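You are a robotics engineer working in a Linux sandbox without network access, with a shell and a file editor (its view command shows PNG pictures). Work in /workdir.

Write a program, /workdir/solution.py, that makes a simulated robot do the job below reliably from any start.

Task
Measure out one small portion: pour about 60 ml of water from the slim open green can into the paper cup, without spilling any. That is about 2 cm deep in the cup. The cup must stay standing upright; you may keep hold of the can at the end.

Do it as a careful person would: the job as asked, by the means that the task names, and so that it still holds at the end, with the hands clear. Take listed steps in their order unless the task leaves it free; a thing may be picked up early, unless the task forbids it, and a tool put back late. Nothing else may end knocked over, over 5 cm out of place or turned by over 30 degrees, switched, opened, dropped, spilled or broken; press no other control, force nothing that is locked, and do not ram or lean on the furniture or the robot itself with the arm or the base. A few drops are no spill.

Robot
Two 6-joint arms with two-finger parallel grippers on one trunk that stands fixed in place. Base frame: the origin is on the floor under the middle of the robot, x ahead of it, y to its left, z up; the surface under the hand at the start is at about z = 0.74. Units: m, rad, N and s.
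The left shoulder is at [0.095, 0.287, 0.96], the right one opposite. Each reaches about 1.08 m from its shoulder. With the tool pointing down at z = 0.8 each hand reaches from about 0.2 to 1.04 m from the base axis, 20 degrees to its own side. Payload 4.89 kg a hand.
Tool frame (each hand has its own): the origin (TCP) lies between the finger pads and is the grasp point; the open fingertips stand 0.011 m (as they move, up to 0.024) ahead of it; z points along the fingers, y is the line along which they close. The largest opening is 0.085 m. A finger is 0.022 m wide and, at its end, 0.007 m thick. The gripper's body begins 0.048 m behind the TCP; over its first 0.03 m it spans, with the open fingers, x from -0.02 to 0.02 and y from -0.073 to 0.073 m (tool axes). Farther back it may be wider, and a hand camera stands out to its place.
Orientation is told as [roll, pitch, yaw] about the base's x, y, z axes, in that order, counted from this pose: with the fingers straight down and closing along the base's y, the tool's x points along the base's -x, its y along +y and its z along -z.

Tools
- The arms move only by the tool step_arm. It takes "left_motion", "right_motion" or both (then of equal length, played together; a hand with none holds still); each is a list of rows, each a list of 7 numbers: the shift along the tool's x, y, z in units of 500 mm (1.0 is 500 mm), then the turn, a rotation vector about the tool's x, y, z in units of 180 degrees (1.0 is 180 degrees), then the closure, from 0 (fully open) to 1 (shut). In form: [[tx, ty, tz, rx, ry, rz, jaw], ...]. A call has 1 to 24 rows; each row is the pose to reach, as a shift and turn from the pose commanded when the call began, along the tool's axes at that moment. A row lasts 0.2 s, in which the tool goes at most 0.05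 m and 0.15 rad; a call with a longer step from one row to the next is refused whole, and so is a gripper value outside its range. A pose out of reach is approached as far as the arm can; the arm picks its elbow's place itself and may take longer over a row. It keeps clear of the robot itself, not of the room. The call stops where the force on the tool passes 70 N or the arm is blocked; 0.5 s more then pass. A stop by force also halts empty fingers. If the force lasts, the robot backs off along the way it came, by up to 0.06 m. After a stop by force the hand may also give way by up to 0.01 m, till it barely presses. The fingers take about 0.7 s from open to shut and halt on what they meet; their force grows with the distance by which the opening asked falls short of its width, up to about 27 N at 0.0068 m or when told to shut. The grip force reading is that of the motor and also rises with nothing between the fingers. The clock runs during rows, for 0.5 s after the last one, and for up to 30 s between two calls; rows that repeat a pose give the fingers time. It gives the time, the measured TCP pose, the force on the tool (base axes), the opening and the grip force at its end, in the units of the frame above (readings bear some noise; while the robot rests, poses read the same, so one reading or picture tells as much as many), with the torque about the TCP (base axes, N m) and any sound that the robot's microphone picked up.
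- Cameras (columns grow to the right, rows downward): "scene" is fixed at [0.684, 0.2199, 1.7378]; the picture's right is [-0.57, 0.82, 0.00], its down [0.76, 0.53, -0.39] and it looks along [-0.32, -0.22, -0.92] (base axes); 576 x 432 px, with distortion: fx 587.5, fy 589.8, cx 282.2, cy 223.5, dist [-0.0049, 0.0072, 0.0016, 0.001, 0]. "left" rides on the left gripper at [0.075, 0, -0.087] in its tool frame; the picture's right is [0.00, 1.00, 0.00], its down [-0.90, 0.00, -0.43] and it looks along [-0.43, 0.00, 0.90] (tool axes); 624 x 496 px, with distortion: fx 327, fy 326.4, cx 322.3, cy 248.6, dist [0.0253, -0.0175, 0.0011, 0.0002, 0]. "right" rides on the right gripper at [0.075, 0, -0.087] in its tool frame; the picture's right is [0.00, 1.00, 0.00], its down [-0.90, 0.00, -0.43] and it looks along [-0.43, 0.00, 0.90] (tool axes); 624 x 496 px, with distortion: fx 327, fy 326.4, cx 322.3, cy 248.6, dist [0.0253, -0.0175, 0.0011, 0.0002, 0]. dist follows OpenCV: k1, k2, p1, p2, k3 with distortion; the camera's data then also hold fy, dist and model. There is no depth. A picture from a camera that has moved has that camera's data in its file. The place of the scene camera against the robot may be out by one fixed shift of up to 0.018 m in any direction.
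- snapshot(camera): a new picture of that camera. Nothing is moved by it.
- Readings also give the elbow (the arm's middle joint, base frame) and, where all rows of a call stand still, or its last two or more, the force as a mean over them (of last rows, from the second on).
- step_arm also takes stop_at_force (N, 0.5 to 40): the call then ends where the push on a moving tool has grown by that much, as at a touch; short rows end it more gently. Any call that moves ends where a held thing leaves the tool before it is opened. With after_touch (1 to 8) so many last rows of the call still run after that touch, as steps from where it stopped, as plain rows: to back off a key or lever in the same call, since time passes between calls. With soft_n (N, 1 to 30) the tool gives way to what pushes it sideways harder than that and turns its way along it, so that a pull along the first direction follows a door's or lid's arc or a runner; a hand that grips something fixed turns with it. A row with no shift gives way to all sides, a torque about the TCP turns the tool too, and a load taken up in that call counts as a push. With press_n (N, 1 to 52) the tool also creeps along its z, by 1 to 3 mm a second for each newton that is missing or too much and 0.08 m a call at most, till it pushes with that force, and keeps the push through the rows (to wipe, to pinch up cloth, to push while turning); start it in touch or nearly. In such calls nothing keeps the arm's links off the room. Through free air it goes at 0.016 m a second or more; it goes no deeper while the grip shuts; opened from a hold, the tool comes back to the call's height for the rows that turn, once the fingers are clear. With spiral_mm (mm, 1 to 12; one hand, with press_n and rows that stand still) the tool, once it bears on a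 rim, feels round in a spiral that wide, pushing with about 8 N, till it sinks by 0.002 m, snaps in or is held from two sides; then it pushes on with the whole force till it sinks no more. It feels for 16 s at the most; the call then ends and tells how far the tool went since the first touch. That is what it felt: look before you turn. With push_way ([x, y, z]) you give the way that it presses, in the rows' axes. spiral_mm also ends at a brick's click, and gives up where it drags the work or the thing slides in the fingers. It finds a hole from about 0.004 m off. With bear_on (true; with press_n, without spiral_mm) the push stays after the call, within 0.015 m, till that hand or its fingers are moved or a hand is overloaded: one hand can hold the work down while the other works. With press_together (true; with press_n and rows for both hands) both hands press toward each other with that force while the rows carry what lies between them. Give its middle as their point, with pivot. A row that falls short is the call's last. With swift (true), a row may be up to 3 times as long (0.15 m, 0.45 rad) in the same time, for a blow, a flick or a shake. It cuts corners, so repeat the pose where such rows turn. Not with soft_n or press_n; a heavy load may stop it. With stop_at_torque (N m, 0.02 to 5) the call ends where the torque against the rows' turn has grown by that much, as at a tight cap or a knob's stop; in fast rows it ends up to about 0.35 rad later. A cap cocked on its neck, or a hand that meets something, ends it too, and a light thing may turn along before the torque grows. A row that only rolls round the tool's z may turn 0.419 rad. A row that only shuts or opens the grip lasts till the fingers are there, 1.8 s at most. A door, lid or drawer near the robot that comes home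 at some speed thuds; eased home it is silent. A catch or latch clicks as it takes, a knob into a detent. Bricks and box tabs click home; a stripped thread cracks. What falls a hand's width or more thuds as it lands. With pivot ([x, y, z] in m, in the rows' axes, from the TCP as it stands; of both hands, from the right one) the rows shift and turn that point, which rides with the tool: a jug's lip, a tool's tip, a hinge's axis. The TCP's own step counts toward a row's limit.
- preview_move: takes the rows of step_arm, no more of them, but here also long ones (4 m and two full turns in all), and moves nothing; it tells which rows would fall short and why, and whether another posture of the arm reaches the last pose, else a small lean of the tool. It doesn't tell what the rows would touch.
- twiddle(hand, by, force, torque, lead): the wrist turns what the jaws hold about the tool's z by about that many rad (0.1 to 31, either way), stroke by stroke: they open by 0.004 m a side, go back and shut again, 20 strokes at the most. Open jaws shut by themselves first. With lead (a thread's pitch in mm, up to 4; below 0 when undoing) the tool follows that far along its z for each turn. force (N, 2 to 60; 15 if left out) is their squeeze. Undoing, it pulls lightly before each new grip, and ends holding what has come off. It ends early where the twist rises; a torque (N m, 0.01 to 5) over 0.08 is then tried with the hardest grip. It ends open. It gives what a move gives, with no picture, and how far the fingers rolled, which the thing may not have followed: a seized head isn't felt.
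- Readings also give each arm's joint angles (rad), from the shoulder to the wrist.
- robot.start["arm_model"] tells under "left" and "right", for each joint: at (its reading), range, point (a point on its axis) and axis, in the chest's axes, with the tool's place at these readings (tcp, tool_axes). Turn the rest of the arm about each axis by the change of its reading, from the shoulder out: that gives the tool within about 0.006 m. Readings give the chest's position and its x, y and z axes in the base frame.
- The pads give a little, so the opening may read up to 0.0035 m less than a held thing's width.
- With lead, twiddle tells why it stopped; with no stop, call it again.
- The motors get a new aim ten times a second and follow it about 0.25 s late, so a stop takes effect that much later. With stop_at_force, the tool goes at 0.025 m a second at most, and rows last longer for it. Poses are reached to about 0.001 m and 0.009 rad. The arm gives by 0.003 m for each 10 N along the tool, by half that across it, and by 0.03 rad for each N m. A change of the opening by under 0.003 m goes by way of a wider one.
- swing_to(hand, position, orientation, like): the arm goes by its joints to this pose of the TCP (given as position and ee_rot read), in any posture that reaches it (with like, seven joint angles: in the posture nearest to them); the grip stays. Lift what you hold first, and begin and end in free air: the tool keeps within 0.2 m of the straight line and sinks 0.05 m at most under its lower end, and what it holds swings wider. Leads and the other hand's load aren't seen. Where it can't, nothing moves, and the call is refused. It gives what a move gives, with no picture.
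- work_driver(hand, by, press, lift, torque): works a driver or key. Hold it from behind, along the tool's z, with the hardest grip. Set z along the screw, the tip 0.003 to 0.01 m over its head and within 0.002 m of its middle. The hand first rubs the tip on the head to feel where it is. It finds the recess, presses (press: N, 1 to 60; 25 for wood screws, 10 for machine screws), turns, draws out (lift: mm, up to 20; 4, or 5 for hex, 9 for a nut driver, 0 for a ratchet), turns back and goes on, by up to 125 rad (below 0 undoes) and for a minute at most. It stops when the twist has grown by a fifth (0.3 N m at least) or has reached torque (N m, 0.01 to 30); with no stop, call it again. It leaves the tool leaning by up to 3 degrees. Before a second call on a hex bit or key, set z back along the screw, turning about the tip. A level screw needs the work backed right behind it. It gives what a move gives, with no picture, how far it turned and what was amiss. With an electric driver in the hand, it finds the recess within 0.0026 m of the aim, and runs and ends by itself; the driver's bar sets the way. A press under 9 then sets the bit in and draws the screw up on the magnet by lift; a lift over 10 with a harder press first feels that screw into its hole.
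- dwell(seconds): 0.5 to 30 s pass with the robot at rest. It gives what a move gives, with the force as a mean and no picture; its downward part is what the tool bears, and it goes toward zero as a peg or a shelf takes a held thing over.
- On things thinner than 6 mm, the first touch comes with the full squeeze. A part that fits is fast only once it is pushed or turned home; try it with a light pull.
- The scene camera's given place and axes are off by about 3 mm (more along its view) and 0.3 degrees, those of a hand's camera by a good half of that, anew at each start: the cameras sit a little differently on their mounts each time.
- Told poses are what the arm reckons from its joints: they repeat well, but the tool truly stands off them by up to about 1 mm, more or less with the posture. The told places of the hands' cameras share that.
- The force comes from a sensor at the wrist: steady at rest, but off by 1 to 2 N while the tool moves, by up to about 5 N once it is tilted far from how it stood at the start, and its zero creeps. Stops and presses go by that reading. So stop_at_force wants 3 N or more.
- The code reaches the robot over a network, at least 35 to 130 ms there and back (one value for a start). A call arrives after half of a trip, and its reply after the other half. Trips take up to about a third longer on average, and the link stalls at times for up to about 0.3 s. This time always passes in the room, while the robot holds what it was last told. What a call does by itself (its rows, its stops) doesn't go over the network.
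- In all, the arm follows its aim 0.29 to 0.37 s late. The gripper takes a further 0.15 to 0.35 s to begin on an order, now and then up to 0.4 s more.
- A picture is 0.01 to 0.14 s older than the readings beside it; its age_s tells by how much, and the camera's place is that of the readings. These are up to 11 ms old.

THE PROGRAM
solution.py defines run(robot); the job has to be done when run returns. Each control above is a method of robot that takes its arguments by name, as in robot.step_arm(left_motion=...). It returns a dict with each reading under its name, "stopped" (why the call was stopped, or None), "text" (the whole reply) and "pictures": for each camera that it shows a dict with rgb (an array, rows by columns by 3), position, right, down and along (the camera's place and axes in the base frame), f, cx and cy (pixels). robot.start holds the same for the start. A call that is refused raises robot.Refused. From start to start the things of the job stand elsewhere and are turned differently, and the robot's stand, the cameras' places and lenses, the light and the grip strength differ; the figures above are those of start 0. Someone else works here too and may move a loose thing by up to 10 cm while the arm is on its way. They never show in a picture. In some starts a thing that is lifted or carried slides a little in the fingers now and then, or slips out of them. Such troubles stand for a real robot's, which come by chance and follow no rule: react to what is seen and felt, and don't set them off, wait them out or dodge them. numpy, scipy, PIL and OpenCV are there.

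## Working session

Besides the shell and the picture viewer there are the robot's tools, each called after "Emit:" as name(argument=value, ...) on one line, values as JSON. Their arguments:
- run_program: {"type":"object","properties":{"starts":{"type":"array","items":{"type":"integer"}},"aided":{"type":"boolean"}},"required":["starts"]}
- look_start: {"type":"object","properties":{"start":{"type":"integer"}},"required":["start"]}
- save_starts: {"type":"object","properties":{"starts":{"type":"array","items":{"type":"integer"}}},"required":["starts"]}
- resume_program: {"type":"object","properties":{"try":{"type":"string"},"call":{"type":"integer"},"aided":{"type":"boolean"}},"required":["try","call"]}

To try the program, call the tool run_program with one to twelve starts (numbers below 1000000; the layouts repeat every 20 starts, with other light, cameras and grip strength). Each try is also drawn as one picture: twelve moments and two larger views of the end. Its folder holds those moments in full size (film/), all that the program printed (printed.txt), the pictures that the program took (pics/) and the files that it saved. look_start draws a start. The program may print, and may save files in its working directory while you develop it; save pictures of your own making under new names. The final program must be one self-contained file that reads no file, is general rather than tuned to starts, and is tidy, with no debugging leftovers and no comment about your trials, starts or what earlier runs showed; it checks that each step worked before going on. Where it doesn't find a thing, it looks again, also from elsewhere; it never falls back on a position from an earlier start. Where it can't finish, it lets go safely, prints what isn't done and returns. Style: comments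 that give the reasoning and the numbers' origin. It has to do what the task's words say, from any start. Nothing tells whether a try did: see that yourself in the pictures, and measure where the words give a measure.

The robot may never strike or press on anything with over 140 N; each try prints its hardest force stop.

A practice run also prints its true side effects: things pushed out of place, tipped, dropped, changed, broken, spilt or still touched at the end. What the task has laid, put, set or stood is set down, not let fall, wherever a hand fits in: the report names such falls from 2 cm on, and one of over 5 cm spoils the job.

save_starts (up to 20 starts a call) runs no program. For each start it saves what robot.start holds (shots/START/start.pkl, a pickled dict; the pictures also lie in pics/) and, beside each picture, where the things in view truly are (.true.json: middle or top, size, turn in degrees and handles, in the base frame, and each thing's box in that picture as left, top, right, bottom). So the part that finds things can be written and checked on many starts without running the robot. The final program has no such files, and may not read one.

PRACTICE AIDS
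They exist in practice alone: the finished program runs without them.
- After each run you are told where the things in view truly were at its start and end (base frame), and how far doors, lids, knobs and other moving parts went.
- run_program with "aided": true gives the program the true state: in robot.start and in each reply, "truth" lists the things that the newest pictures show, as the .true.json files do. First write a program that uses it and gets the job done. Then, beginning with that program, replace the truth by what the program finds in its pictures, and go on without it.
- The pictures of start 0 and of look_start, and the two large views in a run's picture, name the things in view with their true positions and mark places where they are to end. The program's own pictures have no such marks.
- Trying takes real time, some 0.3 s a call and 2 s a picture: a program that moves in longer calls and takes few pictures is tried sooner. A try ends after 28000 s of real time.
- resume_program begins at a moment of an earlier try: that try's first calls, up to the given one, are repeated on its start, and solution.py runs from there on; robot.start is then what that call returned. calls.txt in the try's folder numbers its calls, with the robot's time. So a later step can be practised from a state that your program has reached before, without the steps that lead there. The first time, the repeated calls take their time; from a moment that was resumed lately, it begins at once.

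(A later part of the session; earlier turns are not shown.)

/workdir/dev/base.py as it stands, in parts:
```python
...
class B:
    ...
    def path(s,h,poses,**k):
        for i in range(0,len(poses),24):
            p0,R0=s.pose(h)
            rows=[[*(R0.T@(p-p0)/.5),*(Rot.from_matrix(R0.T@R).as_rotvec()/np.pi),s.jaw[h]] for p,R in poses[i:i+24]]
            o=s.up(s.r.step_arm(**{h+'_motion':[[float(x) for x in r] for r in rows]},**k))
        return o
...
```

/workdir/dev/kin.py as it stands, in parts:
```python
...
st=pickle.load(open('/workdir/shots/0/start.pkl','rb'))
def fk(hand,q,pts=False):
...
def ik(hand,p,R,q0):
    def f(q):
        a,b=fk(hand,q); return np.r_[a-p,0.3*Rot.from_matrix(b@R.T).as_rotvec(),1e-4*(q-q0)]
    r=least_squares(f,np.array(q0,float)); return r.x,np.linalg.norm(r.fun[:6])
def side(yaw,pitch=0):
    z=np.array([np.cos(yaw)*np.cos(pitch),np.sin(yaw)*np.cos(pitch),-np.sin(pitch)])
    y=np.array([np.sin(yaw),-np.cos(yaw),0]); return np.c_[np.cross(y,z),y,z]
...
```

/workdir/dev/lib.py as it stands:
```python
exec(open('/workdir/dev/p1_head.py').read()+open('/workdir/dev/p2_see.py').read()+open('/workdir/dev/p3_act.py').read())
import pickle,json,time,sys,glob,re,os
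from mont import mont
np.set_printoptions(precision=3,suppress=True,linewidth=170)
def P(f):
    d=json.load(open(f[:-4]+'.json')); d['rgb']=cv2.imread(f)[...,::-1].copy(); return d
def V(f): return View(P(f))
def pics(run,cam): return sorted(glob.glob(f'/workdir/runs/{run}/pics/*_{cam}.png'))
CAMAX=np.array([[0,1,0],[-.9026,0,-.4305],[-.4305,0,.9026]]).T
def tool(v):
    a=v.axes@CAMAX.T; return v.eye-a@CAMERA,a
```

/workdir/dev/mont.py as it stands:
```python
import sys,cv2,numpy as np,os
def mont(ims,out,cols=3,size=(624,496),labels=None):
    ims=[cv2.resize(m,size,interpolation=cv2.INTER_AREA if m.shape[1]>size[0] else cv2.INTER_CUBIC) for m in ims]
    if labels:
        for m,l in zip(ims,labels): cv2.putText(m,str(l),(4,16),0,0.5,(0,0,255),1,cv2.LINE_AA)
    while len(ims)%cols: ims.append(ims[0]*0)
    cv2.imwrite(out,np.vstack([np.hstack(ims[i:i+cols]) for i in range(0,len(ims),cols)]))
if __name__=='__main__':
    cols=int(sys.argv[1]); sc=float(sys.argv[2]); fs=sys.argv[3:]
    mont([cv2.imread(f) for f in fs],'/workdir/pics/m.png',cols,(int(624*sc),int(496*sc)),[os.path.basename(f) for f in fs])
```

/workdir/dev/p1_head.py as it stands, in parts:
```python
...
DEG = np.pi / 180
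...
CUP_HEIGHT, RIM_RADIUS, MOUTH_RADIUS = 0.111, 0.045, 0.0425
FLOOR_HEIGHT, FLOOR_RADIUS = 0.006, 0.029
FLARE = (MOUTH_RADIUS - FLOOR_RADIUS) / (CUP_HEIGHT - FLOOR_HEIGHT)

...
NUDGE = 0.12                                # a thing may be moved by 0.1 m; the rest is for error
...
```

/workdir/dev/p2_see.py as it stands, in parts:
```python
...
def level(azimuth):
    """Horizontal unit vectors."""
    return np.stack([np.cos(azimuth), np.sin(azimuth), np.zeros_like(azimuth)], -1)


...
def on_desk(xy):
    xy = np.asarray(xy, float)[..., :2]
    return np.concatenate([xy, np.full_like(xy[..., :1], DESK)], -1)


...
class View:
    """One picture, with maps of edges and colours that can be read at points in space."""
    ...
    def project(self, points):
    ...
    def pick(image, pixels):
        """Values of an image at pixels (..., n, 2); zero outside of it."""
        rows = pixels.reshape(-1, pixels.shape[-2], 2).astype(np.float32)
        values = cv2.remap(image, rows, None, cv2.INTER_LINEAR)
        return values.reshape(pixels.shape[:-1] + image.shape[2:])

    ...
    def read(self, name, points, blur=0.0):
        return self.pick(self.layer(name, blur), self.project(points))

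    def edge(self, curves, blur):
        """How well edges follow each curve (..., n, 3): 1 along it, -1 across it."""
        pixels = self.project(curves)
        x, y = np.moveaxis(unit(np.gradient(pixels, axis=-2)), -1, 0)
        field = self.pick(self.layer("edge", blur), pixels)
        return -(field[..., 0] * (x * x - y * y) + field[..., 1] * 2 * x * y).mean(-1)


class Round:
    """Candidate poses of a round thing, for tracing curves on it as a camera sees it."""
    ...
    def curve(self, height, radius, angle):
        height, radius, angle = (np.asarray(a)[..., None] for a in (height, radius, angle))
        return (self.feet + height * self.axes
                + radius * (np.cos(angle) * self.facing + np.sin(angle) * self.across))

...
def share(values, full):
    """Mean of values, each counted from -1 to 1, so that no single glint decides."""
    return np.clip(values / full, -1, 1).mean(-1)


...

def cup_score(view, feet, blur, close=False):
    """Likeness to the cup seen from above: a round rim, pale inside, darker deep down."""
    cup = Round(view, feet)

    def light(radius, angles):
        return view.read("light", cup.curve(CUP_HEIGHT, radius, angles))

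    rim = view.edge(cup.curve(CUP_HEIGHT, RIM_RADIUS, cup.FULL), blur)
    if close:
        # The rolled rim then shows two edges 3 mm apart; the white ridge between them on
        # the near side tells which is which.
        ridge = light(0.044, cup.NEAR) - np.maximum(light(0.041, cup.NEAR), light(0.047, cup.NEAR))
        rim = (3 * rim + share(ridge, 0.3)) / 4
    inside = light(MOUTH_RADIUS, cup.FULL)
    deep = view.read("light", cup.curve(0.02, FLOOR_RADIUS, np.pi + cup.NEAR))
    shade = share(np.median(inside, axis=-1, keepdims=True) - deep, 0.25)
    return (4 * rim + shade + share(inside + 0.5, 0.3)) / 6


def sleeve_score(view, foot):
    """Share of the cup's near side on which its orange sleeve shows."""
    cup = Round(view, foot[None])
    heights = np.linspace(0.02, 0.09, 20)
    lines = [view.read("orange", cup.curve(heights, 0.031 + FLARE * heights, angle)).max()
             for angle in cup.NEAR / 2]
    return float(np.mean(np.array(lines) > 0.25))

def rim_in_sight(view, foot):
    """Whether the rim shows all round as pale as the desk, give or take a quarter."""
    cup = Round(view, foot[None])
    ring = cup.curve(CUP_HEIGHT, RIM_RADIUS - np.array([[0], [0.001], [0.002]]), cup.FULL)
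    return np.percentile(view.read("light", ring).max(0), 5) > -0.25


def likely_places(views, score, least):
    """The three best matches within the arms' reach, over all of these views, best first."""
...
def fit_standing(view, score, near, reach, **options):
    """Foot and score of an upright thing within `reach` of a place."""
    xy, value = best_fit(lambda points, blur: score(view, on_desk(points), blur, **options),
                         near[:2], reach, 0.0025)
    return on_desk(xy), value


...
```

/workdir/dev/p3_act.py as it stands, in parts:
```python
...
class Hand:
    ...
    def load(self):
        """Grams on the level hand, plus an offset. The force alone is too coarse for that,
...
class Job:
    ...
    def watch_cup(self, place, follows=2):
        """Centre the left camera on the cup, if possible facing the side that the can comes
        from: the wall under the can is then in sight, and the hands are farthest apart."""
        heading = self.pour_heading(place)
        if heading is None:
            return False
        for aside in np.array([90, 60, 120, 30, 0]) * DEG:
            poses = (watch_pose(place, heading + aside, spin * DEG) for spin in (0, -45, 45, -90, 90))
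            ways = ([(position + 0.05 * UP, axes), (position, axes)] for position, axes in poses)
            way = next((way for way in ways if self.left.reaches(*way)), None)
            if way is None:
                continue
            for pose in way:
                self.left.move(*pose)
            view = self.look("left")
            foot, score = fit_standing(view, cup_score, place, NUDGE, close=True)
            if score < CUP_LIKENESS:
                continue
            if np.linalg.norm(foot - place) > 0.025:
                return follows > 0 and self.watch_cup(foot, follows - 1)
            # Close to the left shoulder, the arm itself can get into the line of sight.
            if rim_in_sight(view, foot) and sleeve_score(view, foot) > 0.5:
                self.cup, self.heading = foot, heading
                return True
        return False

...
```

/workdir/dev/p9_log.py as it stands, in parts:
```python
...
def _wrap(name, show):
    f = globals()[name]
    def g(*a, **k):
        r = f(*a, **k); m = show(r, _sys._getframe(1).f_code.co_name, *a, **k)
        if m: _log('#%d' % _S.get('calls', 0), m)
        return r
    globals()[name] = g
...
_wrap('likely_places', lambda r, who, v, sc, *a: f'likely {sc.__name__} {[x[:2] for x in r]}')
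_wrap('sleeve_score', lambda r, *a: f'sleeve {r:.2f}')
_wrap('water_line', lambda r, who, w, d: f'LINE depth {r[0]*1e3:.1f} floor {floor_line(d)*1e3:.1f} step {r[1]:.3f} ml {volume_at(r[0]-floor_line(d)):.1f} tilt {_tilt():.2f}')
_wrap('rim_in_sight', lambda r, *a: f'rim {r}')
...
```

View /workdir/pics/m.png

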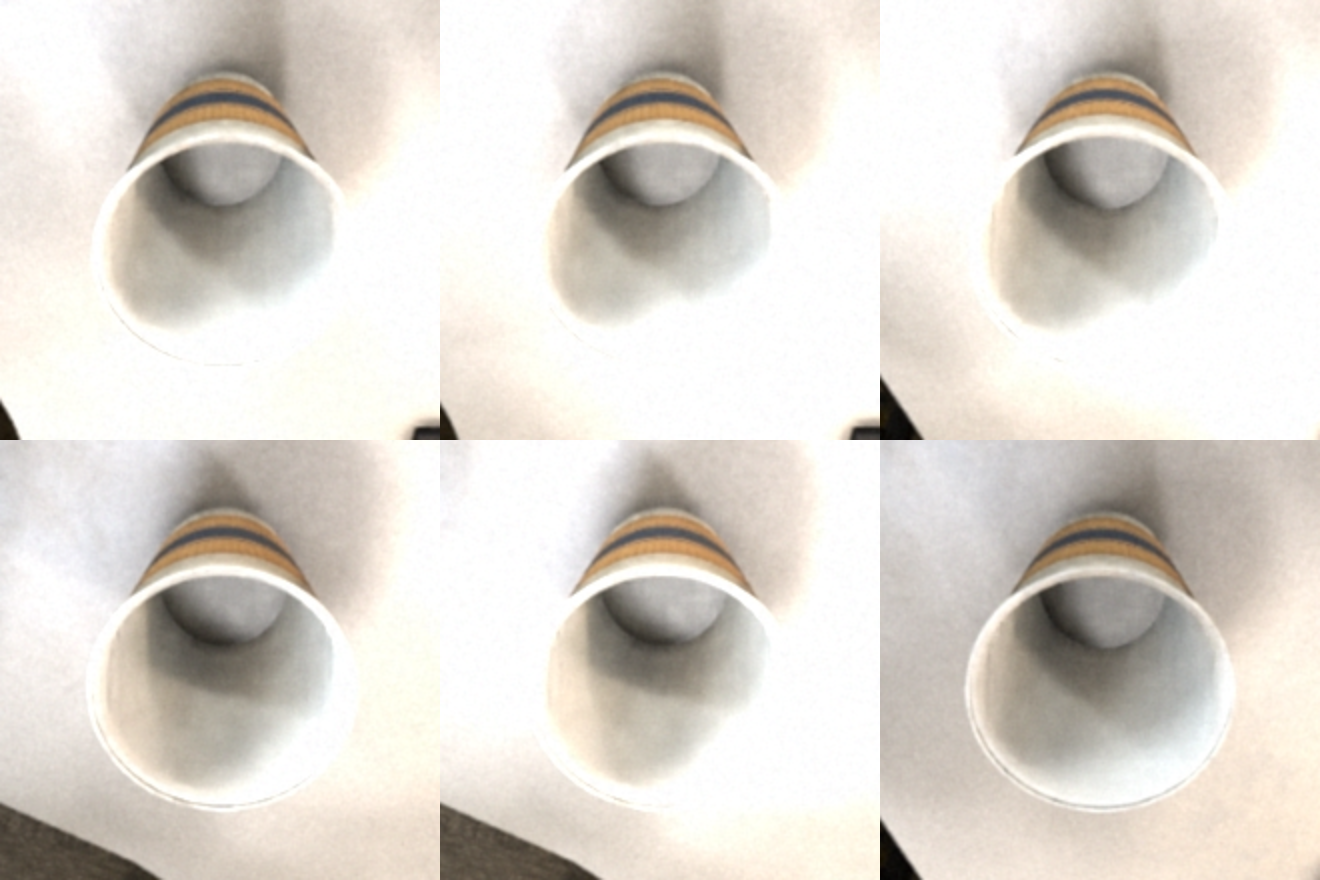

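```bash
cd /workdir/dev && cat > t_cup2.py <<'E'
from lib import *
def cases(per=3):
    for d in sorted(glob.glob('../runs/01[12]*')+glob.glob('../runs/02*')):
        run=d[8:]
        if not os.path.exists(d+'/log.txt'): continue
        t=open(d+'/log.txt').read(); w=re.findall(r'watch_cup cup_score \[(.*?)\]',t)
        if not w: continue
        cup=on_desk([float(x) for x in w[-1].split()]); fs=pics(run,'left')
        for f in [fs[2],fs[3],fs[-2]][:per]: yield run,cup,V(f)
if __name__=='__main__':
  H=np.arange(0,.111,.003); print('   ',(H*1e3).round().astype(int))
  ims=[]
  for run,cup,v in cases(1):
    c=Round(v,cup[None]); Hh=np.arange(0,.111,.0005)[::-1]
    pts=c.curve(Hh[:,None],.031+FLARE*Hh[:,None]-0.001,np.arange(-90,90)*DEG)
    ims.append(np.exp(v.pick(v.log,v.project(pts)))[...,::-1]-12)
  while len(ims)%7: ims.append(ims[0]*0)
  cv2.imwrite('../pics/m.png',np.vstack([np.hstack(ims[i:i+7]) for i in range(0,len(ims),7)]))
E
python3 t_cup2.py
```

```text
    [  0   3   6   9  12  15  18  21  24  27  30  33  36  39  42  45  48  51  54  57  60  63  66  69  72  75  78  81  84  87  90  93  96  99 102 105 108][ WARN:0@1.609] global loadsave.cpp:1063 imwrite_ Unsupported depth image for selected encoder is fallbacked to CV_8U.
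```

View /workdir/pics/m.png

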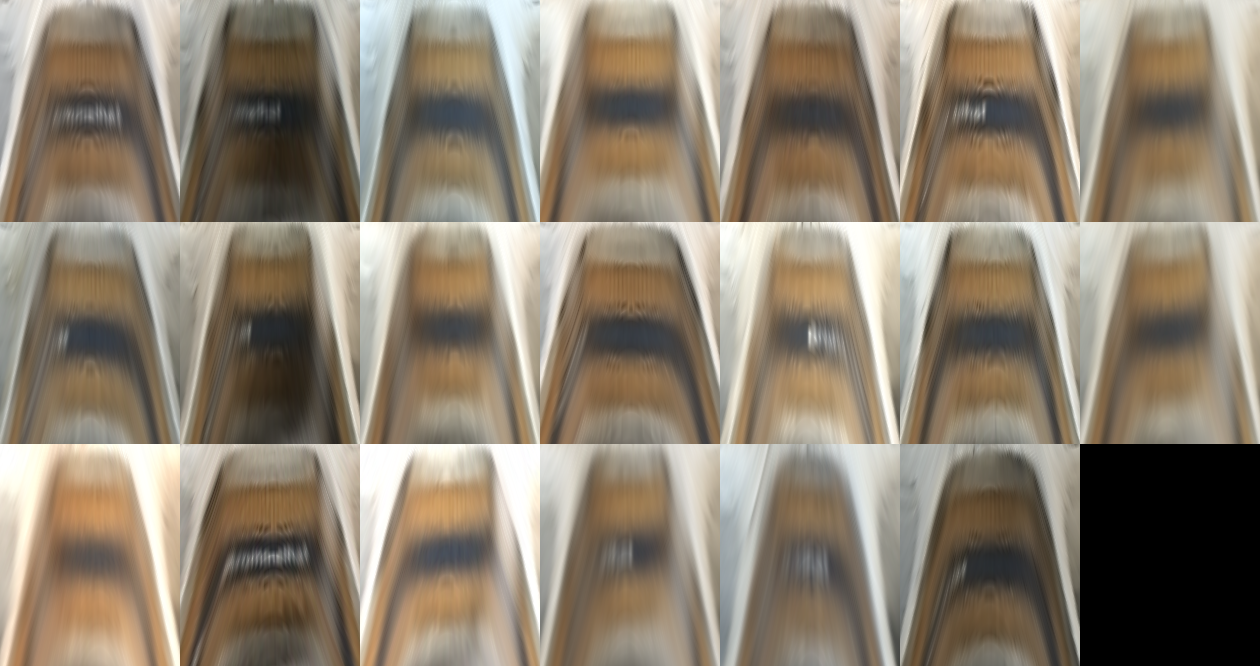

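```bash
cd /workdir/dev && python3 - <<'E'
s=open('p2_see.py').read()
old=s[s.index("def cup_score"):s.index("def rim_in_sight")]
open('old_cup.py','w').write(old.replace('def cup_score','def old_score'))
new='''def cup_score(view, feet, blur, close=False):
    """Likeness to the cup seen from above: a round rim, pale inside, darker deep down."""
    cup = Round(view, feet)

    def light(radius, angles):
        return view.read("light", cup.curve(CUP_HEIGHT, radius, angles))

    def hue(height):
        return view.read("orange", cup.curve(height, FOOT_RADIUS + FLARE * height, cup.NEAR / 3))

    rim = view.edge(cup.curve(CUP_HEIGHT, RIM_RADIUS, cup.FULL), blur)
    inside = light(MOUTH_RADIUS, cup.FULL)
    pale = share(inside + 0.5, 0.3)
    deep = view.read("light", cup.curve(0.02, FLOOR_RADIUS, np.pi + cup.NEAR))
    shade = share(np.median(inside, axis=-1, keepdims=True) - deep, 0.25)
    if not close:
        return (4 * rim + pale + shade) / 6
    # From close by the rolled rim shows two edges 3 mm apart; the white ridge between them
    # tells which is which. The sleeve still shows when glare washes out the rim.
    ridge = light(0.044, cup.NEAR) - np.maximum(light(0.041, cup.NEAR), light(0.047, cup.NEAR))
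    sleeve = hue(ORANGE_BAND) - np.maximum(hue(BLUE_BAND), hue(WHITE_BAND))
    return (4 * rim + pale + shade + share(ridge, 0.3) + 2 * share(sleeve, 0.15)) / 9


'''
s=s.replace(old,new); open('p2_see.py','w').write(s)
h=open('p1_head.py').read()
h=h.replace('''FLOOR_HEIGHT, FLOOR_RADIUS = 0.006, 0.029
''','''FLOOR_HEIGHT, FLOOR_RADIUS, FOOT_RADIUS = 0.006, 0.029, 0.03
BLUE_BAND, ORANGE_BAND, WHITE_BAND = 0.055, 0.079, 0.1
''')
open('p1_head.py','w').write(h)
s=open('p3_act.py').read()
s=s.replace(" and sleeve_score(view, foot) > 0.5:",":"); open('p3_act.py','w').write(s)
s=open('p9_log.py').read()
s=s.replace("_wrap('sleeve_score', lambda r, *a: f'sleeve {r:.2f}')\n",""); open('p9_log.py','w').write(s)
E
cat > t_cup3.py <<'E'
from t_cup2 import *
exec(open('old_cup.py').read())
rng=np.random.default_rng(0); allneg=[]
for run,cup,v in cases():
    f0,s0=fit_standing(v,old_score,cup,.005,close=True)
    f,s=fit_standing(v,cup_score,cup+[*rng.uniform(-.06,.06,2),0],NUDGE,close=True)
    p=dict(v.picture); p['rgb']=np.clip(p['rgb']*(1.5 if 'start30' not in run else 1.15),0,255); vb=View(p)
    fb,sb=fit_standing(vb,cup_score,cup+[*rng.uniform(-.06,.06,2),0],NUDGE,close=True)
    neg=[]
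    for k in range(40):
        q=cup+level(rng.uniform(0,7))*np.exp(rng.uniform(np.log(.008),np.log(.1)))
        g,sg=fit_standing(v,cup_score,q,.005,close=True)
        if np.linalg.norm(g-q)<=.005: neg.append((sg,np.linalg.norm(q-cup)))
    allneg+=neg
    print(run,'old %.2f new %.2f d %.1f | bright %.2f d %.1f rim %d| neg %.2f @%.0f'%(s0,s,np.linalg.norm(f-f0)*1e3,sb,np.linalg.norm(fb-f0)*1e3,rim_in_sight(vb,fb),max(neg+[(0,0)])[0],max(neg+[(0,0)])[1]*1e3))
E
python3 t_cup3.py
```

```text
011_start1 old 0.78 new 0.82 d 0.2 | bright 0.61 d 0.3 rim 1| neg 0.19 @95
011_start1 old 0.78 new 0.82 d 0.0 | bright 0.66 d 0.3 rim 1| neg 0.00 @0
011_start1 old 0.73 new 0.77 d 0.2 | bright 0.67 d 0.1 rim 0| neg 0.16 @26
011_start14 old 0.72 new 0.77 d 0.1 | bright 0.72 d 0.1 rim 1| neg 0.49 @10
011_start14 old 0.71 new 0.76 d 0.1 | bright 0.68 d 0.3 rim 1| neg 0.23 @35
011_start14 old 0.71 new 0.76 d 0.2 | bright 0.75 d 0.1 rim 0| neg 0.24 @38
011_start17 old 0.74 new 0.79 d 0.1 | bright 0.55 d 1.2 rim 1| neg 0.10 @85
011_start17 old 0.71 new 0.76 d 0.1 | bright 0.58 d 1.0 rim 1| neg 0.22 @14
011_start17 old 0.72 new 0.76 d 0.2 | bright 0.68 d 0.2 rim 0| neg 0.26 @21
011_start9 old 0.76 new 0.80 d 0.2 | bright 0.52 d 1.7 rim 1| neg 0.53 @12
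011_start9 old 0.77 new 0.81 d 0.0 | bright 0.58 d 0.4 rim 1| neg 0.00 @0
011_start9 old 0.74 new 0.79 d 0.2 | bright 0.65 d 0.3 rim 0| neg 0.22 @48
012_start12 old 0.77 new 0.81 d 0.1 | bright 0.67 d 0.1 rim 1| neg 0.21 @64
012_start12 old 0.76 new 0.81 d 0.1 | bright 0.66 d 0.2 rim 1| neg 0.22 @30
012_start12 old 0.72 new 0.77 d 0.2 | bright 0.74 d 0.1 rim 0| neg 0.46 @9
012_start13 old 0.79 new 0.83 d 0.1 | bright 0.63 d 0.2 rim 1| neg 0.18 @51
012_start13 old 0.79 new 0.83 d 0.1 | bright 0.65 d 0.2 rim 1| neg 0.54 @11
012_start13 old 0.77 new 0.80 d 0.2 | bright 0.71 d 0.1 rim 0| neg 0.49 @9
012_start2 old 0.71 new 0.76 d 0.2 | bright 0.61 d 0.5 rim 1| neg 0.14 @25
012_start2 old 0.74 new 0.78 d 0.2 | bright 0.61 d 0.5 rim 1| neg 0.30 @16
012_start2 old 0.72 new 0.76 d 0.1 | bright 0.68 d 0.5 rim 1| neg 0.47 @11
012_start23 old 0.74 new 0.78 d 0.2 | bright 0.68 d 0.3 rim 1| neg 0.30 @18
012_start23 old 0.74 new 0.78 d 0.1 | bright 0.62 d 1.3 rim 1| neg 0.19 @14
012_start23 old 0.63 new 0.69 d 0.0 | bright 0.57 d 1.2 rim 0| neg 0.49 @9
012_start26 old 0.77 new 0.80 d 0.2 | bright 0.64 d 0.5 rim 1| neg 0.48 @9
012_start26 old 0.77 new 0.80 d 0.0 | bright 0.57 d 0.2 rim 1| neg 0.18 @21
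012_start26 old 0.71 new 0.76 d 0.1 | bright 0.72 d 0.2 rim 0| neg 0.21 @18
012_start4 old 0.74 new 0.79 d 0.1 | bright 0.55 d 0.6 rim 1| neg 0.18 @20
012_start4 old 0.74 new 0.79 d 0.2 | bright 0.55 d 0.7 rim 1| neg 0.31 @21
012_start4 old 0.70 new 0.75 d 0.1 | bright 0.69 d 0.2 rim 0| neg 0.48 @9
012_start5 old 0.79 new 0.83 d 0.3 | bright 0.62 d 0.3 rim 1| neg 0.26 @48
012_start5 old 0.79 new 0.83 d 0.1 | bright 0.70 d 0.2 rim 1| neg 0.54 @11
012_start5 old 0.75 new 0.79 d 0.1 | bright 0.73 d 0.3 rim 0| neg 0.40 @12
012_start7 old 0.71 new 0.76 d 0.1 | bright 0.57 d 0.5 rim 1| neg 0.13 @60
012_start7 old 0.71 new 0.76 d 0.1 | bright 0.57 d 0.4 rim 1| neg 0.00 @0
012_start7 old 0.69 new 0.73 d 0.1 | bright 0.64 d 0.1 rim 1| neg 0.08 @75
020_start16 old 0.77 new 0.81 d 0.1 | bright 0.59 d 0.1 rim 1| neg 0.17 @37
020_start16 old 0.76 new 0.80 d 0.1 | bright 0.65 d 0.1 rim 1| neg 0.51 @11
020_start16 old 0.73 new 0.77 d 0.2 | bright 0.68 d 0.2 rim 1| neg 0.00 @0
020_start2 old 0.71 new 0.76 d 0.1 | bright 0.61 d 0.3 rim 1| neg 0.26 @29
020_start2 old 0.74 new 0.78 d 0.1 | bright 0.61 d 0.5 rim 1| neg 0.51 @9
020_start2 old 0.72 new 0.77 d 0.0 | bright 0.68 d 0.3 rim 1| neg 0.10 @91
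020_start20 old 0.67 new 0.73 d 0.1 | bright 0.53 d 0.8 rim 1| neg 0.48 @9
020_start20 old 0.71 new 0.76 d 0.2 | bright 0.57 d 0.4 rim 1| neg 0.25 @48
020_start20 old 0.67 new 0.72 d 0.3 | bright 0.58 d 0.2 rim 1| neg 0.26 @22
020_start28 old 0.73 new 0.77 d 0.2 | bright 0.62 d 0.2 rim 1| neg 0.18 @88
020_start28 old 0.73 new 0.77 d 0.2 | bright 0.61 d 0.2 rim 1| neg 0.51 @13
020_start28 old 0.65 new 0.71 d 0.2 | bright 0.66 d 0.7 rim 0| neg 0.15 @89
020_start30 old 0.52 new 0.59 d 0.2 | bright 0.53 d 1.1 rim 1| neg 0.17 @20
020_start30 old 0.52 new 0.59 d 0.2 | bright 0.53 d 0.3 rim 1| neg 0.25 @18
020_start30 old 0.68 new 0.73 d 0.1 | bright 0.67 d 0.4 rim 0| neg 0.43 @10
020_start31 old 0.71 new 0.76 d 0.1 | bright 0.58 d 0.3 rim 1| neg 0.20 @36
020_start31 old 0.71 new 0.76 d 0.1 | bright 0.60 d 0.1 rim 1| neg 0.17 @10
020_start31 old 0.68 new 0.73 d 0.1 | bright 0.65 d 0.5 rim 0| neg 0.08 @47
020_start35 old 0.72 new 0.77 d 0.2 | bright 0.57 d 0.4 rim 1| neg 0.31 @16
020_start35 old 0.72 new 0.77 d 0.2 | bright 0.57 d 0.4 rim 1| neg 0.17 @17
020_start35 old 0.71 new 0.75 d 0.2 | bright 0.69 d 0.2 rim 0| neg 0.20 @19
020_start39 old 0.77 new 0.82 d 0.2 | bright 0.78 d 0.3 rim 1| neg 0.51 @11
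020_start39 old 0.78 new 0.82 d 0.1 | bright 0.78 d 0.2 rim 1| neg 0.16 @23
020_start39 old 0.70 new 0.75 d 0.1 | bright 0.74 d 0.2 rim 0| neg 0.17 @16
```

```bash
cd /workdir/dev && cat t_rough.py; cat > t_far.py <<'E'
from lib import *
from multiprocessing import Pool
def one(s):
    d=pickle.load(open(f'../shots/{s}/start.pkl','rb'))
    T={}
    for f in glob.glob(f'../shots/{s}/pics/*.true.json'):
        j=json.load(open(f))
        for x in (j['things'] if isinstance(j,dict) else j): T[x['name']]=x
    out='%2d'%s
    for name,sc in (('paper cup',cup_score),('open slim can',can_score)):
      t=on_desk(T[name]['middle'])
      for gain in (1,1.4):
        pos=[];neg=[]
        for cam,p in d['pictures'].items():
            p=dict(p); p['rgb']=np.clip(np.asarray(p['rgb'])*float(gain),0,255); v=View(p)
            pl=likely_places([v],sc,0.1); ss=[float(sc(v,q[None],0)[0]) for q in pl]
            pos.append(max([x for q,x in zip(pl,ss) if np.linalg.norm(q-t)<.04]+[0])); neg.append(max([x for q,x in zip(pl,ss) if np.linalg.norm(q-t)>=.04]+[0]))
        out+=' | '+' '.join('%2.0f'%(x*100) for x in pos)+' neg %2.0f'%(max(neg)*100)+('!' if max(neg)>max(pos) else ' ')
    return out
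print('\n'.join(Pool(4).map(one,range(40))))
E
nproc; time python3 t_far.py
```

```text
exec(open('p1_head.py').read()+open('p2_see.py').read())
import pickle,json,time,sys
for s in range(int(sys.argv[1]),int(sys.argv[2])):
    st=pickle.load(open(f'../shots/{s}/start.pkl','rb')); T={t['name']:t for t in json.load(open(f'../shots/{s}/pics/000_scene.true.json'))['things']}
    t0=time.time(); V=[View(st['pictures'][c]) for c in ('scene','left','right')]; out=f'{s}'
    for n,sc in (('open slim can',can_score),('paper cup',cup_score)):
        P=likely_places(V,sc); c=on_desk(T[n]['centre'])
        out+=' | '+' '.join('%3.0f(%.2f)'%(np.linalg.norm(p-c)*1e3,max(sc(v,p[None],0)[0] for v in V)) for p in P)
    print(out,'%.1fs'%(time.time()-t0))
2multiprocessing.pool.RemoteTraceback: 
"""
Traceback (most recent call last):
  File "/workdir/dev/t_far.py", line 11, in one
    t=on_desk(T[name]['middle'])
              ~~~~~~~^^^^^^^^^^
KeyError: 'middle'
"""

The above exception was the direct cause of the following exception:

Traceback (most recent call last):
  File "/workdir/dev/t_far.py", line 20, in <module>
    print('\n'.join(Pool(4).map(one,range(40))))
                    ~~~~~~~~~~~^^^^^^^^^^^^^^^
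KeyError: 'middle'

real	0m0.690s
user	0m0.770s
sys	0m0.134s
```

```bash
cd /workdir/dev && sed -i "s/\['middle'\]/['centre']/; s/Pool(4)/Pool(2)/" t_far.py && time python3 t_far.py
```

```text
 0 | 72 65  0 neg 49  | 54  0  0 neg 49  | 36 57  0 neg 12  | 31 53  0 neg  0 
 1 | 77  0 74 neg 51  | 70  0 64 neg 52  | 53 56 54 neg 29  | 34 54 45 neg 16 
 2 | 80 55 70 neg 49  | 44  0 52 neg 50  | 45 57 65 neg 22  | 19 45 58 neg 17 
 3 | 75 79 58 neg 53  | 64 60 52 neg 52  |  0 44 60 neg  0  |  0 35 44 neg  0 
 4 | 77  0  0 neg 51  | 70  0  0 neg 51  |  0 62 66 neg  0  |  0 44 51 neg  0 
 5 | 77  0 76 neg 52  | 72  0 47 neg 50  | 24 58 67 neg 15  |  0  0 52 neg  0 
 6 | 84  0  0 neg 49  | 77  0  0 neg 50  | 13 58 66 neg  0  | 12 36 65 neg 16 
 7 | 76  0 76 neg 48  | 51  0 47 neg 48  | 45 51 68 neg 30  | 24 36 63 neg 17 
 8 | 80  0  0 neg 47  | 60  0  0 neg 49  | 44 53 64 neg 10  | 11 20 53 neg 10 
 9 | 73 69 61 neg 53  | 53 46 51 neg 53! | 45 43 66 neg  0  | 35 22 53 neg  0 
10 | 74  0  0 neg 47  | 64  0  0 neg 48  | 16 61 69 neg  0  |  0 46 42 neg  0 
11 | 79 54  0 neg 50  | 70  0  0 neg 49  | 50 60 25 neg 30  | 43 51 17 neg 27 
12 | 75  0  0 neg 50  | 50  0  0 neg 52! | 32 58 58 neg 18  | 24 42 41 neg 15 
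13 | 78  0 75 neg 59  | 64  0 55 neg 56  | 41 62 62 neg 30  | 36 41 44 neg 28 
14 | 84  0  0 neg 50  | 81  0  0 neg 49  |  0 61 54 neg 12  |  0 48 43 neg  0 
15 | 78  0  0 neg 53  | 70  0  0 neg 53  | 45 60 52 neg 17  | 44 51 52 neg 14 
16 | 79  0  0 neg 53  | 66  0  0 neg 51  | 54 62 66 neg  0  | 39 46 58 neg  0 
17 | 72  0 61 neg 52  | 55  0 47 neg 50  |  0 61 69 neg  0  |  0 45 70 neg 14 
18 | 78  0 70 neg 54  | 60  0 54 neg 54  | 28 58 56 neg 13  |  0 11 58 neg 14 
19 | 73  0  0 neg 50  | 55  0  0 neg 47  | 30 56 47 neg 16  | 33 56 47 neg 20 
20 | 78 75 73 neg 50  | 72 62 51 neg 49  | 35 63 63 neg 13  | 15 33 29 neg 13 
21 | 78  0 68 neg 50  | 66  0 49 neg 50  | 40 50 58 neg 16  | 28 34 53 neg 16 
22 | 74 50  0 neg 55  | 46 47  0 neg 54! | 25 44  0 neg 18  | 18 39  0 neg 19 
23 | 70 51 80 neg 51  | 56  0 62 neg 49  |  0 52 50 neg 20  |  0 51 49 neg 29 
24 | 78  0  0 neg 53  | 69  0  0 neg 54  | 37 57 69 neg  0  | 38 57 65 neg 10 
25 | 77 54  0 neg 54  | 55 50  0 neg 53  | 41 57  0 neg 14  | 27 26  0 neg 13 
26 | 84  0  0 neg 55  | 81  0  0 neg 55  |  0 51 69 neg  0  |  0 25 43 neg  0 
27 | 81  0  0 neg 50  | 73  0  0 neg 51  | 38 49 53 neg 14  | 32 49 53 neg 12 
28 | 81  0  0 neg 51  | 78  0  0 neg 51  |  0 52 67 neg 16  |  0 23 39 neg 16 
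29 | 75  0 56 neg 48  | 57  0 46 neg 47  | 20 52 50 neg  0  | 17 43 23 neg  0 
30 | 79  0  0 neg 50  | 74  0  0 neg 50  |  0 54 38 neg  0  |  0 31 28 neg  0 
31 | 80 47 50 neg 47  | 49 47  0 neg 46  | 54 60 61 neg 14  | 43 54 48 neg 34 
32 | 74 53 57 neg 54  | 73 49 49 neg 54  | 41 63 57 neg 12  | 20 21 47 neg 15 
33 | 80 60 76 neg 50  | 66 56 54 neg 51  | 32 57 67 neg 23  | 12 57 36 neg 12 
34 | 85  0  0 neg 52  | 81  0  0 neg 52  | 31 56  0 neg  0  | 12 17  0 neg  0 
35 | 77  0  0 neg 50  | 59  0  0 neg 47  | 45 60  0 neg 19  | 41 51  0 neg 18 
36 | 75  0  0 neg 49  | 52  0  0 neg 49  | 12 56 69 neg  0  | 11 36 69 neg  0 
37 | 73 80 73 neg 53  | 51 60 64 neg 52  | 50 59 61 neg  0  | 33 58 38 neg  0 
38 | 73  0  0 neg 48  | 60  0  0 neg 50  | 34 58 34 neg  0  |  0 46 25 neg  0 
39 | 50 55 71 neg 60  | 50  0 71 neg 60  | 20 63 66 neg 17  | 13 48 66 neg 17 
real	2m18.211s
user	4m25.581s
sys	0m1.639s
```

```bash
cd /workdir/dev && cat > t_far2.py <<'E'
from lib import *
from multiprocessing import Pool
def mk(kind):
  def sc(view, feet, blur):
    cup = Round(view, feet)
    def light(radius, angles): return view.read("light", cup.curve(CUP_HEIGHT, radius, angles))
    def hue(height): return view.read("orange", cup.curve(height, FOOT_RADIUS + FLARE * height, cup.NEAR / 3))
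    rim = view.edge(cup.curve(CUP_HEIGHT, RIM_RADIUS, cup.FULL), blur)
    inside = light(MOUTH_RADIUS, cup.FULL)
    pale = share(inside + 0.5, 0.3)
    deep = view.read("light", cup.curve(0.02, FLOOR_RADIUS, np.pi + cup.NEAR))
    shade = share(np.median(inside, axis=-1, keepdims=True) - deep, 0.25)
    sleeve = share(hue(ORANGE_BAND) - np.maximum(hue(BLUE_BAND), hue(WHITE_BAND)),.15)
    if kind=='A':
        ridge = light(0.044, cup.NEAR) - np.maximum(light(0.041, cup.NEAR), light(0.047, cup.NEAR))
        return (4 * rim + pale + shade + share(ridge, 0.3) + 2 * sleeve) / 9
    return (4 * rim + pale + shade + sleeve) / 7
  return sc
def one(s):
    d=pickle.load(open(f'../shots/{s}/start.pkl','rb'))
    T={}
    for f in glob.glob(f'../shots/{s}/pics/*.true.json'):
        for x in json.load(open(f))['things']: T[x['name']]=x
    out='%2d'%s
    t=on_desk(T['paper cup']['centre'])
    for sc in (mk('A'),mk('B')):
      for gain in (1,1.4):
        pos=[];neg=[]
        for cam,p in d['pictures'].items():
            p=dict(p); p['rgb']=np.clip(np.asarray(p['rgb'])*float(gain),0,255); v=View(p)
            pl=likely_places([v],sc,0.1); ss=[float(sc(v,q[None],0)[0]) for q in pl]
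            pos.append(max([x for q,x in zip(pl,ss) if np.linalg.norm(q-t)<.04]+[0])); neg.append(max([x for q,x in zip(pl,ss) if np.linalg.norm(q-t)>=.04]+[0]))
        out+=' | '+' '.join('%2.0f'%(x*100) for x in pos)+' n%2.0f'%(max(neg)*100)+('!' if max(neg)>max(pos) else ' ')
    return out
print('\n'.join(Pool(2).map(one,range(40))))
E
time python3 t_far2.py
```

```text
 0 | 46 70  0 n42  | 34 46  0 n47! | 63 70  0 n44  | 47 45  0 n48!
 1 | 49  0 46 n42  | 42  0 36 n46! | 64  0 59 n44  | 58  0 48 n50 
 2 | 49 64 49 n40  | 28 48 39 n50! | 64 62 63 n45  | 35 49 48 n51!
 3 | 50 83 67 n46  | 45 66 56 n47  | 65 82 64 n48  | 58 66 59 n50 
 4 | 50  0  0 n39  | 44  0  0 n51! | 65  0  0 n47  | 59  0  0 n55 
 5 | 54  0 51 n45  | 47  0  0 n50! | 65  0 64 n49  | 59  0 40 n54 
 6 | 51  0  0 n44  | 47  0  0 n49! | 72  0  0 n47  | 66  0  0 n52 
 7 | 47  0 54 n43  | 32  0  0 n48! | 63  0 64 n43  | 42  0 40 n50!
 8 | 52  0  0 n48  | 35  0  0 n53! | 68  0  0 n48  | 48  0  0 n55!
 9 | 45 76 70 n43  |  0 57 59 n48  | 63 73 67 n48  |  0 57 57 n51 
10 | 36  0  0 n42! |  0  0  0 n48! | 61  0  0 n45  | 55  0  0 n52 
11 | 50 65  0 n37  | 43 57  0 n39  | 67 60  0 n43  | 58 53  0 n46 
12 | 47  0  0 n42  | 34  0  0 n51! | 63  0  0 n47  | 43  0  0 n53!
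13 | 49  0 81 n42  | 38  0 63 n51  | 66  0 79 n48  | 53  0 60 n55 
14 | 55  0  0 n44  | 54  0  0 n47  | 71  0  0 n46  | 69  0  0 n48 
15 | 51  0  0 n47  | 44  0  0 n47! | 66  0  0 n50  | 59  0  0 n49 
16 | 52  0  0 n46  | 37  0  0 n51! | 66  0  0 n48  | 51  0  0 n53!
17 | 45 40 66 n41  | 34 41 53 n51  | 61  0 68 n46  | 47  0 57 n52 
18 | 56  0 50 n48  | 36  0 35 n50! | 66  0 59 n48  | 51  0 45 n53!
19 | 60  0  0 n42  | 46  0  0 n43  | 67  0  0 n45  | 51  0  0 n46 
20 | 47 78 52 n45  | 41 66  0 n51  | 65 79 62 n48  | 59 68 43 n53 
21 | 53  0 45 n42  | 42  0  0 n44! | 67  0 57 n45  | 56  0 41 n49 
22 | 46 60  0 n40  |  0 55  0 n49  | 62 57  0 n44  |  0 53  0 n51 
23 | 46 66 59 n46  | 35 52 43 n48  | 64 64 69 n49  | 49 52 54 n50 
24 | 54  0  0 n42  | 47  0  0 n47! | 66  0  0 n46  | 58  0  0 n53 
25 | 54 62  0 n43  | 31 59  0 n46  | 65 60  0 n45  | 46 58  0 n49 
26 | 56  0  0 n44  | 49  0  0 n54! | 71  0  0 n47  | 67  0  0 n57 
27 | 52 47  0 n44  | 43 46  0 n44  | 68 48  0 n48  | 61 49  0 n48 
28 | 55  0  0 n45  | 54  0  0 n49  | 72  0  0 n47  | 69  0  0 n50 
29 | 53  0 66 n45  | 37  0 56 n45  | 64  0 62 n46  | 48  0 54 n47 
30 | 48  0  0 n47  | 38  0  0 n49! | 64  0  0 n50  | 59  0  0 n54 
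31 | 51 63 59 n39  | 31 58 51 n48  | 67 59 56 n43  | 43 54 48 n50 
32 | 48 62 46 n46  | 47 57 39 n48  | 63 60 51 n46  | 62 56 44 n50 
33 | 53 69 52 n44  | 39 65  0 n46  | 67 66 62 n47  | 54 62 42 n48 
34 | 59  0  0 n43  | 54  0  0 n47  | 72  0  0 n47  | 69  0  0 n51 
35 | 53  0  0 n42  | 37  0  0 n46! | 65  0  0 n45  | 50  0  0 n48 
36 | 50  0  0 n41  | 36  0  0 n51! | 66  0  0 n44  | 46  0  0 n54!
37 | 51 84 75 n45  | 37 66 64 n49  | 67 83 77 n49  | 46 66 70 n52 
38 | 54  0  0 n41  | 46  0  0 n43  | 68  0  0 n45  | 57  0  0 n50 
39 | 32 64 46 n47  | 32 54 46 n52  | 42 62 60 n51  | 43 52 60 n56 
real	2m30.681s
user	4m54.568s
sys	0m1.784s
```

```bash
cd /workdir/dev && cat kin.py; python3 - <<'E'
from lib import *
d=pickle.load(open('../shots/18/start.pkl','rb'))
m=d['arm_model']['right']
for k,v in m.items():
    if k=='joints':
        for j in v: print(j)
    else: print(k,v)
E
head -3 ../runs/0{11,12,20}*/calls.txt | grep swing | tr '\n' ' '
```

```text
import numpy as np, pickle
from scipy.spatial.transform import Rotation as Rot
from scipy.optimize import least_squares
np.set_printoptions(precision=3,suppress=True,linewidth=160)
st=pickle.load(open('/workdir/shots/0/start.pkl','rb'))
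def fk(hand,q,pts=False):
    m=st['arm_model'][hand]
    R=np.eye(3);t=np.zeros(3);P=[]
    for a,p,ax,qi in zip(m['at'],m['point'],m['axis'],q):
        p=np.array(p);P.append(R@p+t+st['chest position'])
        r=Rot.from_rotvec(np.array(ax)*(qi-a)).as_matrix()
        t=t+R@(p-r@p);R=R@r
    pos=R@m['tcp']+t+st['chest position'];ax=R@np.array(m['tool_axes']).T
    return (pos,ax,np.array(P)) if pts else (pos,ax)
def ik(hand,p,R,q0):
    def f(q):
        a,b=fk(hand,q); return np.r_[a-p,0.3*Rot.from_matrix(b@R.T).as_rotvec(),1e-4*(q-q0)]
    r=least_squares(f,np.array(q0,float)); return r.x,np.linalg.norm(r.fun[:6])
def side(yaw,pitch=0):
    z=np.array([np.cos(yaw)*np.cos(pitch),np.sin(yaw)*np.cos(pitch),-np.sin(pitch)])
    y=np.array([np.sin(yaw),-np.cos(yaw),0]); return np.c_[np.cross(y,z),y,z]
if __name__=='__main__':
    print(fk('right',st['right_joint angles'],True))
    rng=np.random.default_rng(0); seen=[]
    rg=np.array(st['arm_model']['right']['range'])
    for i in range(60):
        q,e=ik('right',np.array([.664,-.03,.83]),side(np.radians(37)),rng.uniform(rg[:,0],rg[:,1]))
        if e<1e-4 and np.all(q>=rg[:,0]-.2) and np.all(q<=rg[:,1]+.2) and not any(np.allclose(q,s,atol=.01) for s in seen):
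            seen.append(q);print(q);print(fk('right',q,True)[2])
    print(st['pictures']['left'].keys())
at [0.3255, 0.16616, 0.0, 1.47253, 1.64026, 1.57045, 0.3262]
range [[-2.96706, 2.96706], [-1.65806, 1.95477], [0.0, 0.0], [0.03491, 2.86234], [-1.15192, 4.76475], [-2.96706, 2.96706], [-3.05433, 3.05433]]
point [[0.06, -0.42, 0.0], [0.0159, -0.2892, 0.0], [0.0159, -0.2892, 0.0], [0.1244, -0.3909, 0.4191], [0.4949, -0.2658, 0.3925], [0.4543, -0.1455, 0.3925], [0.5492, -0.1135, 0.2927]]
axis [[0.0, 0.0, 1.0], [-0.3197, 0.9475, 0.0], [0.0, 0.0, 0.0], [-0.3197, 0.9475, 0.0], [0.3197, -0.9475, 0.0], [-0.9475, -0.3197, -0.0014], [0.0013, 0.0008, -1.0]]
slides [False, False, False, False, False, False, False]
tcp [0.5494, -0.1134, 0.1506]
tool_axes [[-1.0, 0.0007, -0.0013], [0.0007, 1.0, 0.0008], [0.0013, 0.0008, -1.0]]
2 5.3 s swing_to 2 5.4 s swing_to 2 5.7 s swing_to 2 6.2 s swing_to 2 5.4 s swing_to 2 5.5 s swing_to 2 5.6 s swing_to 2 6.4 s swing_to 2 6.0 s swing_to 2 5.5 s swing_to 2 5.7 s swing_to 2 5.5 s swing_to 2 6.1 s swing_to 2 5.7 s swing_to 2 5.6 s swing_to 2 5.6 s swing_to 2 6.4 s swing_to 2 5.7 s swing_to 2 5.7 s swing_to 2 5.4 s swing_to 
```

View /workdir/runs/020_start30/film.png

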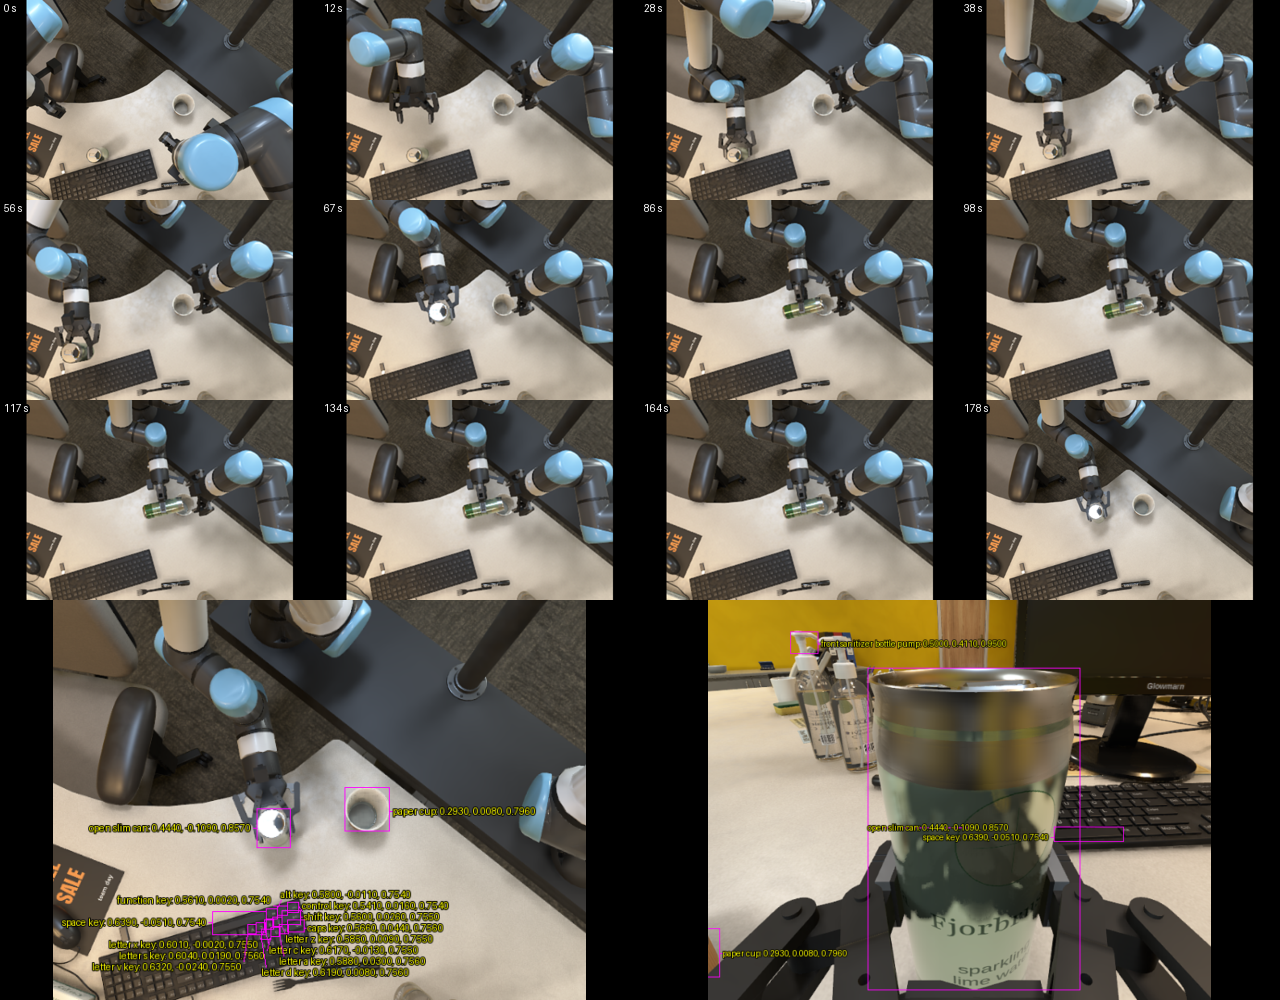

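```bash
cd /workdir/dev && cat > t_swing.py <<'E'
from kin import *
D=np.pi/180; DOWN=np.diag([-1.,1,-1])
def dev(q0,q1):
    P=np.array([fk('right',q0+t*(q1-q0))[0] for t in np.linspace(0,1,41)]); L=np.linspace(P[0],P[-1],41)
    return np.linalg.norm(P[:,None]-L,axis=-1).min(1).max(), np.linalg.norm(P-L,axis=-1).max(), min(P[0,2],P[-1,2])-P[:,2].min(), P[20]
FL=[0.25, 0.3, 0.0, 1.7, 1.1, -1.2, 0.0]
q1,e=ik('right',np.array([.55,-.17,1.05]),side(38*D,35*D),FL); print(q1,e)
for s in range(40):
    d=pickle.load(open(f'../shots/{s}/start.pkl','rb')); print(s,'%.3f %.3f %.3f'%dev(np.array(d['right_joint angles']),q1)[:3],end=' | ')
print()
for p in ([.55,-.17,1.1],[.55,-.25,1.1],[.55,-.3,1.1],[.55,-.35,1.1],[.55,-.35,1.15],[.55,-.4,1.15]):
    q0,e=ik('right',np.array(p),DOWN,st['right_joint angles']); print(p,q0,dev(q0,q1))
E
python3 t_swing.py
```

```text
[-0.019  0.06  -0.     1.825 -0.42  -1.028 -0.436] 9.663304115379547e-08
0 0.169 0.233 0.000 | 1 0.217 0.232 0.000 | 2 0.207 0.230 0.000 | 3 0.227 0.230 0.000 | 4 0.224 0.229 0.000 | 5 0.202 0.229 0.000 | 6 0.201 0.230 0.000 | 7 0.210 0.231 0.000 | 8 0.227 0.231 0.000 | 9 0.233 0.233 0.000 | 10 0.199 0.227 0.000 | 11 0.204 0.229 0.000 | 12 0.202 0.230 0.000 | 13 0.186 0.232 0.000 | 14 0.156 0.229 0.000 | 15 0.217 0.232 0.000 | 16 0.184 0.231 0.000 | 17 0.205 0.230 0.000 | 18 0.200 0.229 0.000 | 19 0.167 0.232 0.000 | 20 0.167 0.232 0.000 | 21 0.229 0.230 0.000 | 22 0.219 0.231 0.000 | 23 0.225 0.230 0.000 | 24 0.216 0.231 0.000 | 25 0.170 0.233 0.000 | 26 0.211 0.231 0.000 | 27 0.211 0.231 0.000 | 28 0.231 0.233 0.000 | 29 0.173 0.232 0.000 | 30 0.219 0.229 0.000 | 31 0.210 0.230 0.000 | 32 0.156 0.229 0.000 | 33 0.211 0.231 0.000 | 34 0.159 0.229 0.000 | 35 0.214 0.231 0.000 | 36 0.230 0.230 0.000 | 37 0.231 0.232 0.000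 | 38 0.204 0.229 0.000 | 39 0.124 0.233 0.000 | 
[0.55, -0.17, 1.1] [0.225 0.103 0.    1.572 1.675 1.571 0.225] (np.float64(0.221091223789143), np.float64(0.2315156216570177), np.float64(0.0), array([ 0.419, -0.013,  1.185]))
[0.55, -0.25, 1.1] [ 0.072  0.027 -0.     1.653  1.68   1.571  0.072] (np.float64(0.2196500225293638), np.float64(0.231803767206636), np.float64(0.0), array([ 0.433, -0.043,  1.185]))
[0.55, -0.3, 1.1] [-0.029 -0.007  0.     1.688  1.68   1.571 -0.029] (np.float64(0.20380502058996855), np.float64(0.23073648030178384), np.float64(0.0), array([ 0.444, -0.062,  1.185]))
[0.55, -0.35, 1.1] [-0.133 -0.031 -0.     1.71   1.68   1.571 -0.133] (np.float64(0.18863635632070064), np.float64(0.2289970874514918), np.float64(0.0), array([ 0.457, -0.082,  1.185]))
[0.55, -0.35, 1.15] [-0.133 -0.036 -0.     1.588  1.552  1.571 -0.133] (np.float64(0.20463606819991123), np.float64(0.227317506817026), np.float64(0.0), array([ 0.461, -0.082,  1.21 ]))
[0.55, -0.4, 1.15] [-0.236 -0.047 -0.     1.598  1.551  1.571 -0.237] (np.float64(0.19169254843013778), np.float64(0.22546864179868512), np.float64(0.0), array([ 0.475, -0.103,  1.21 ]))
```

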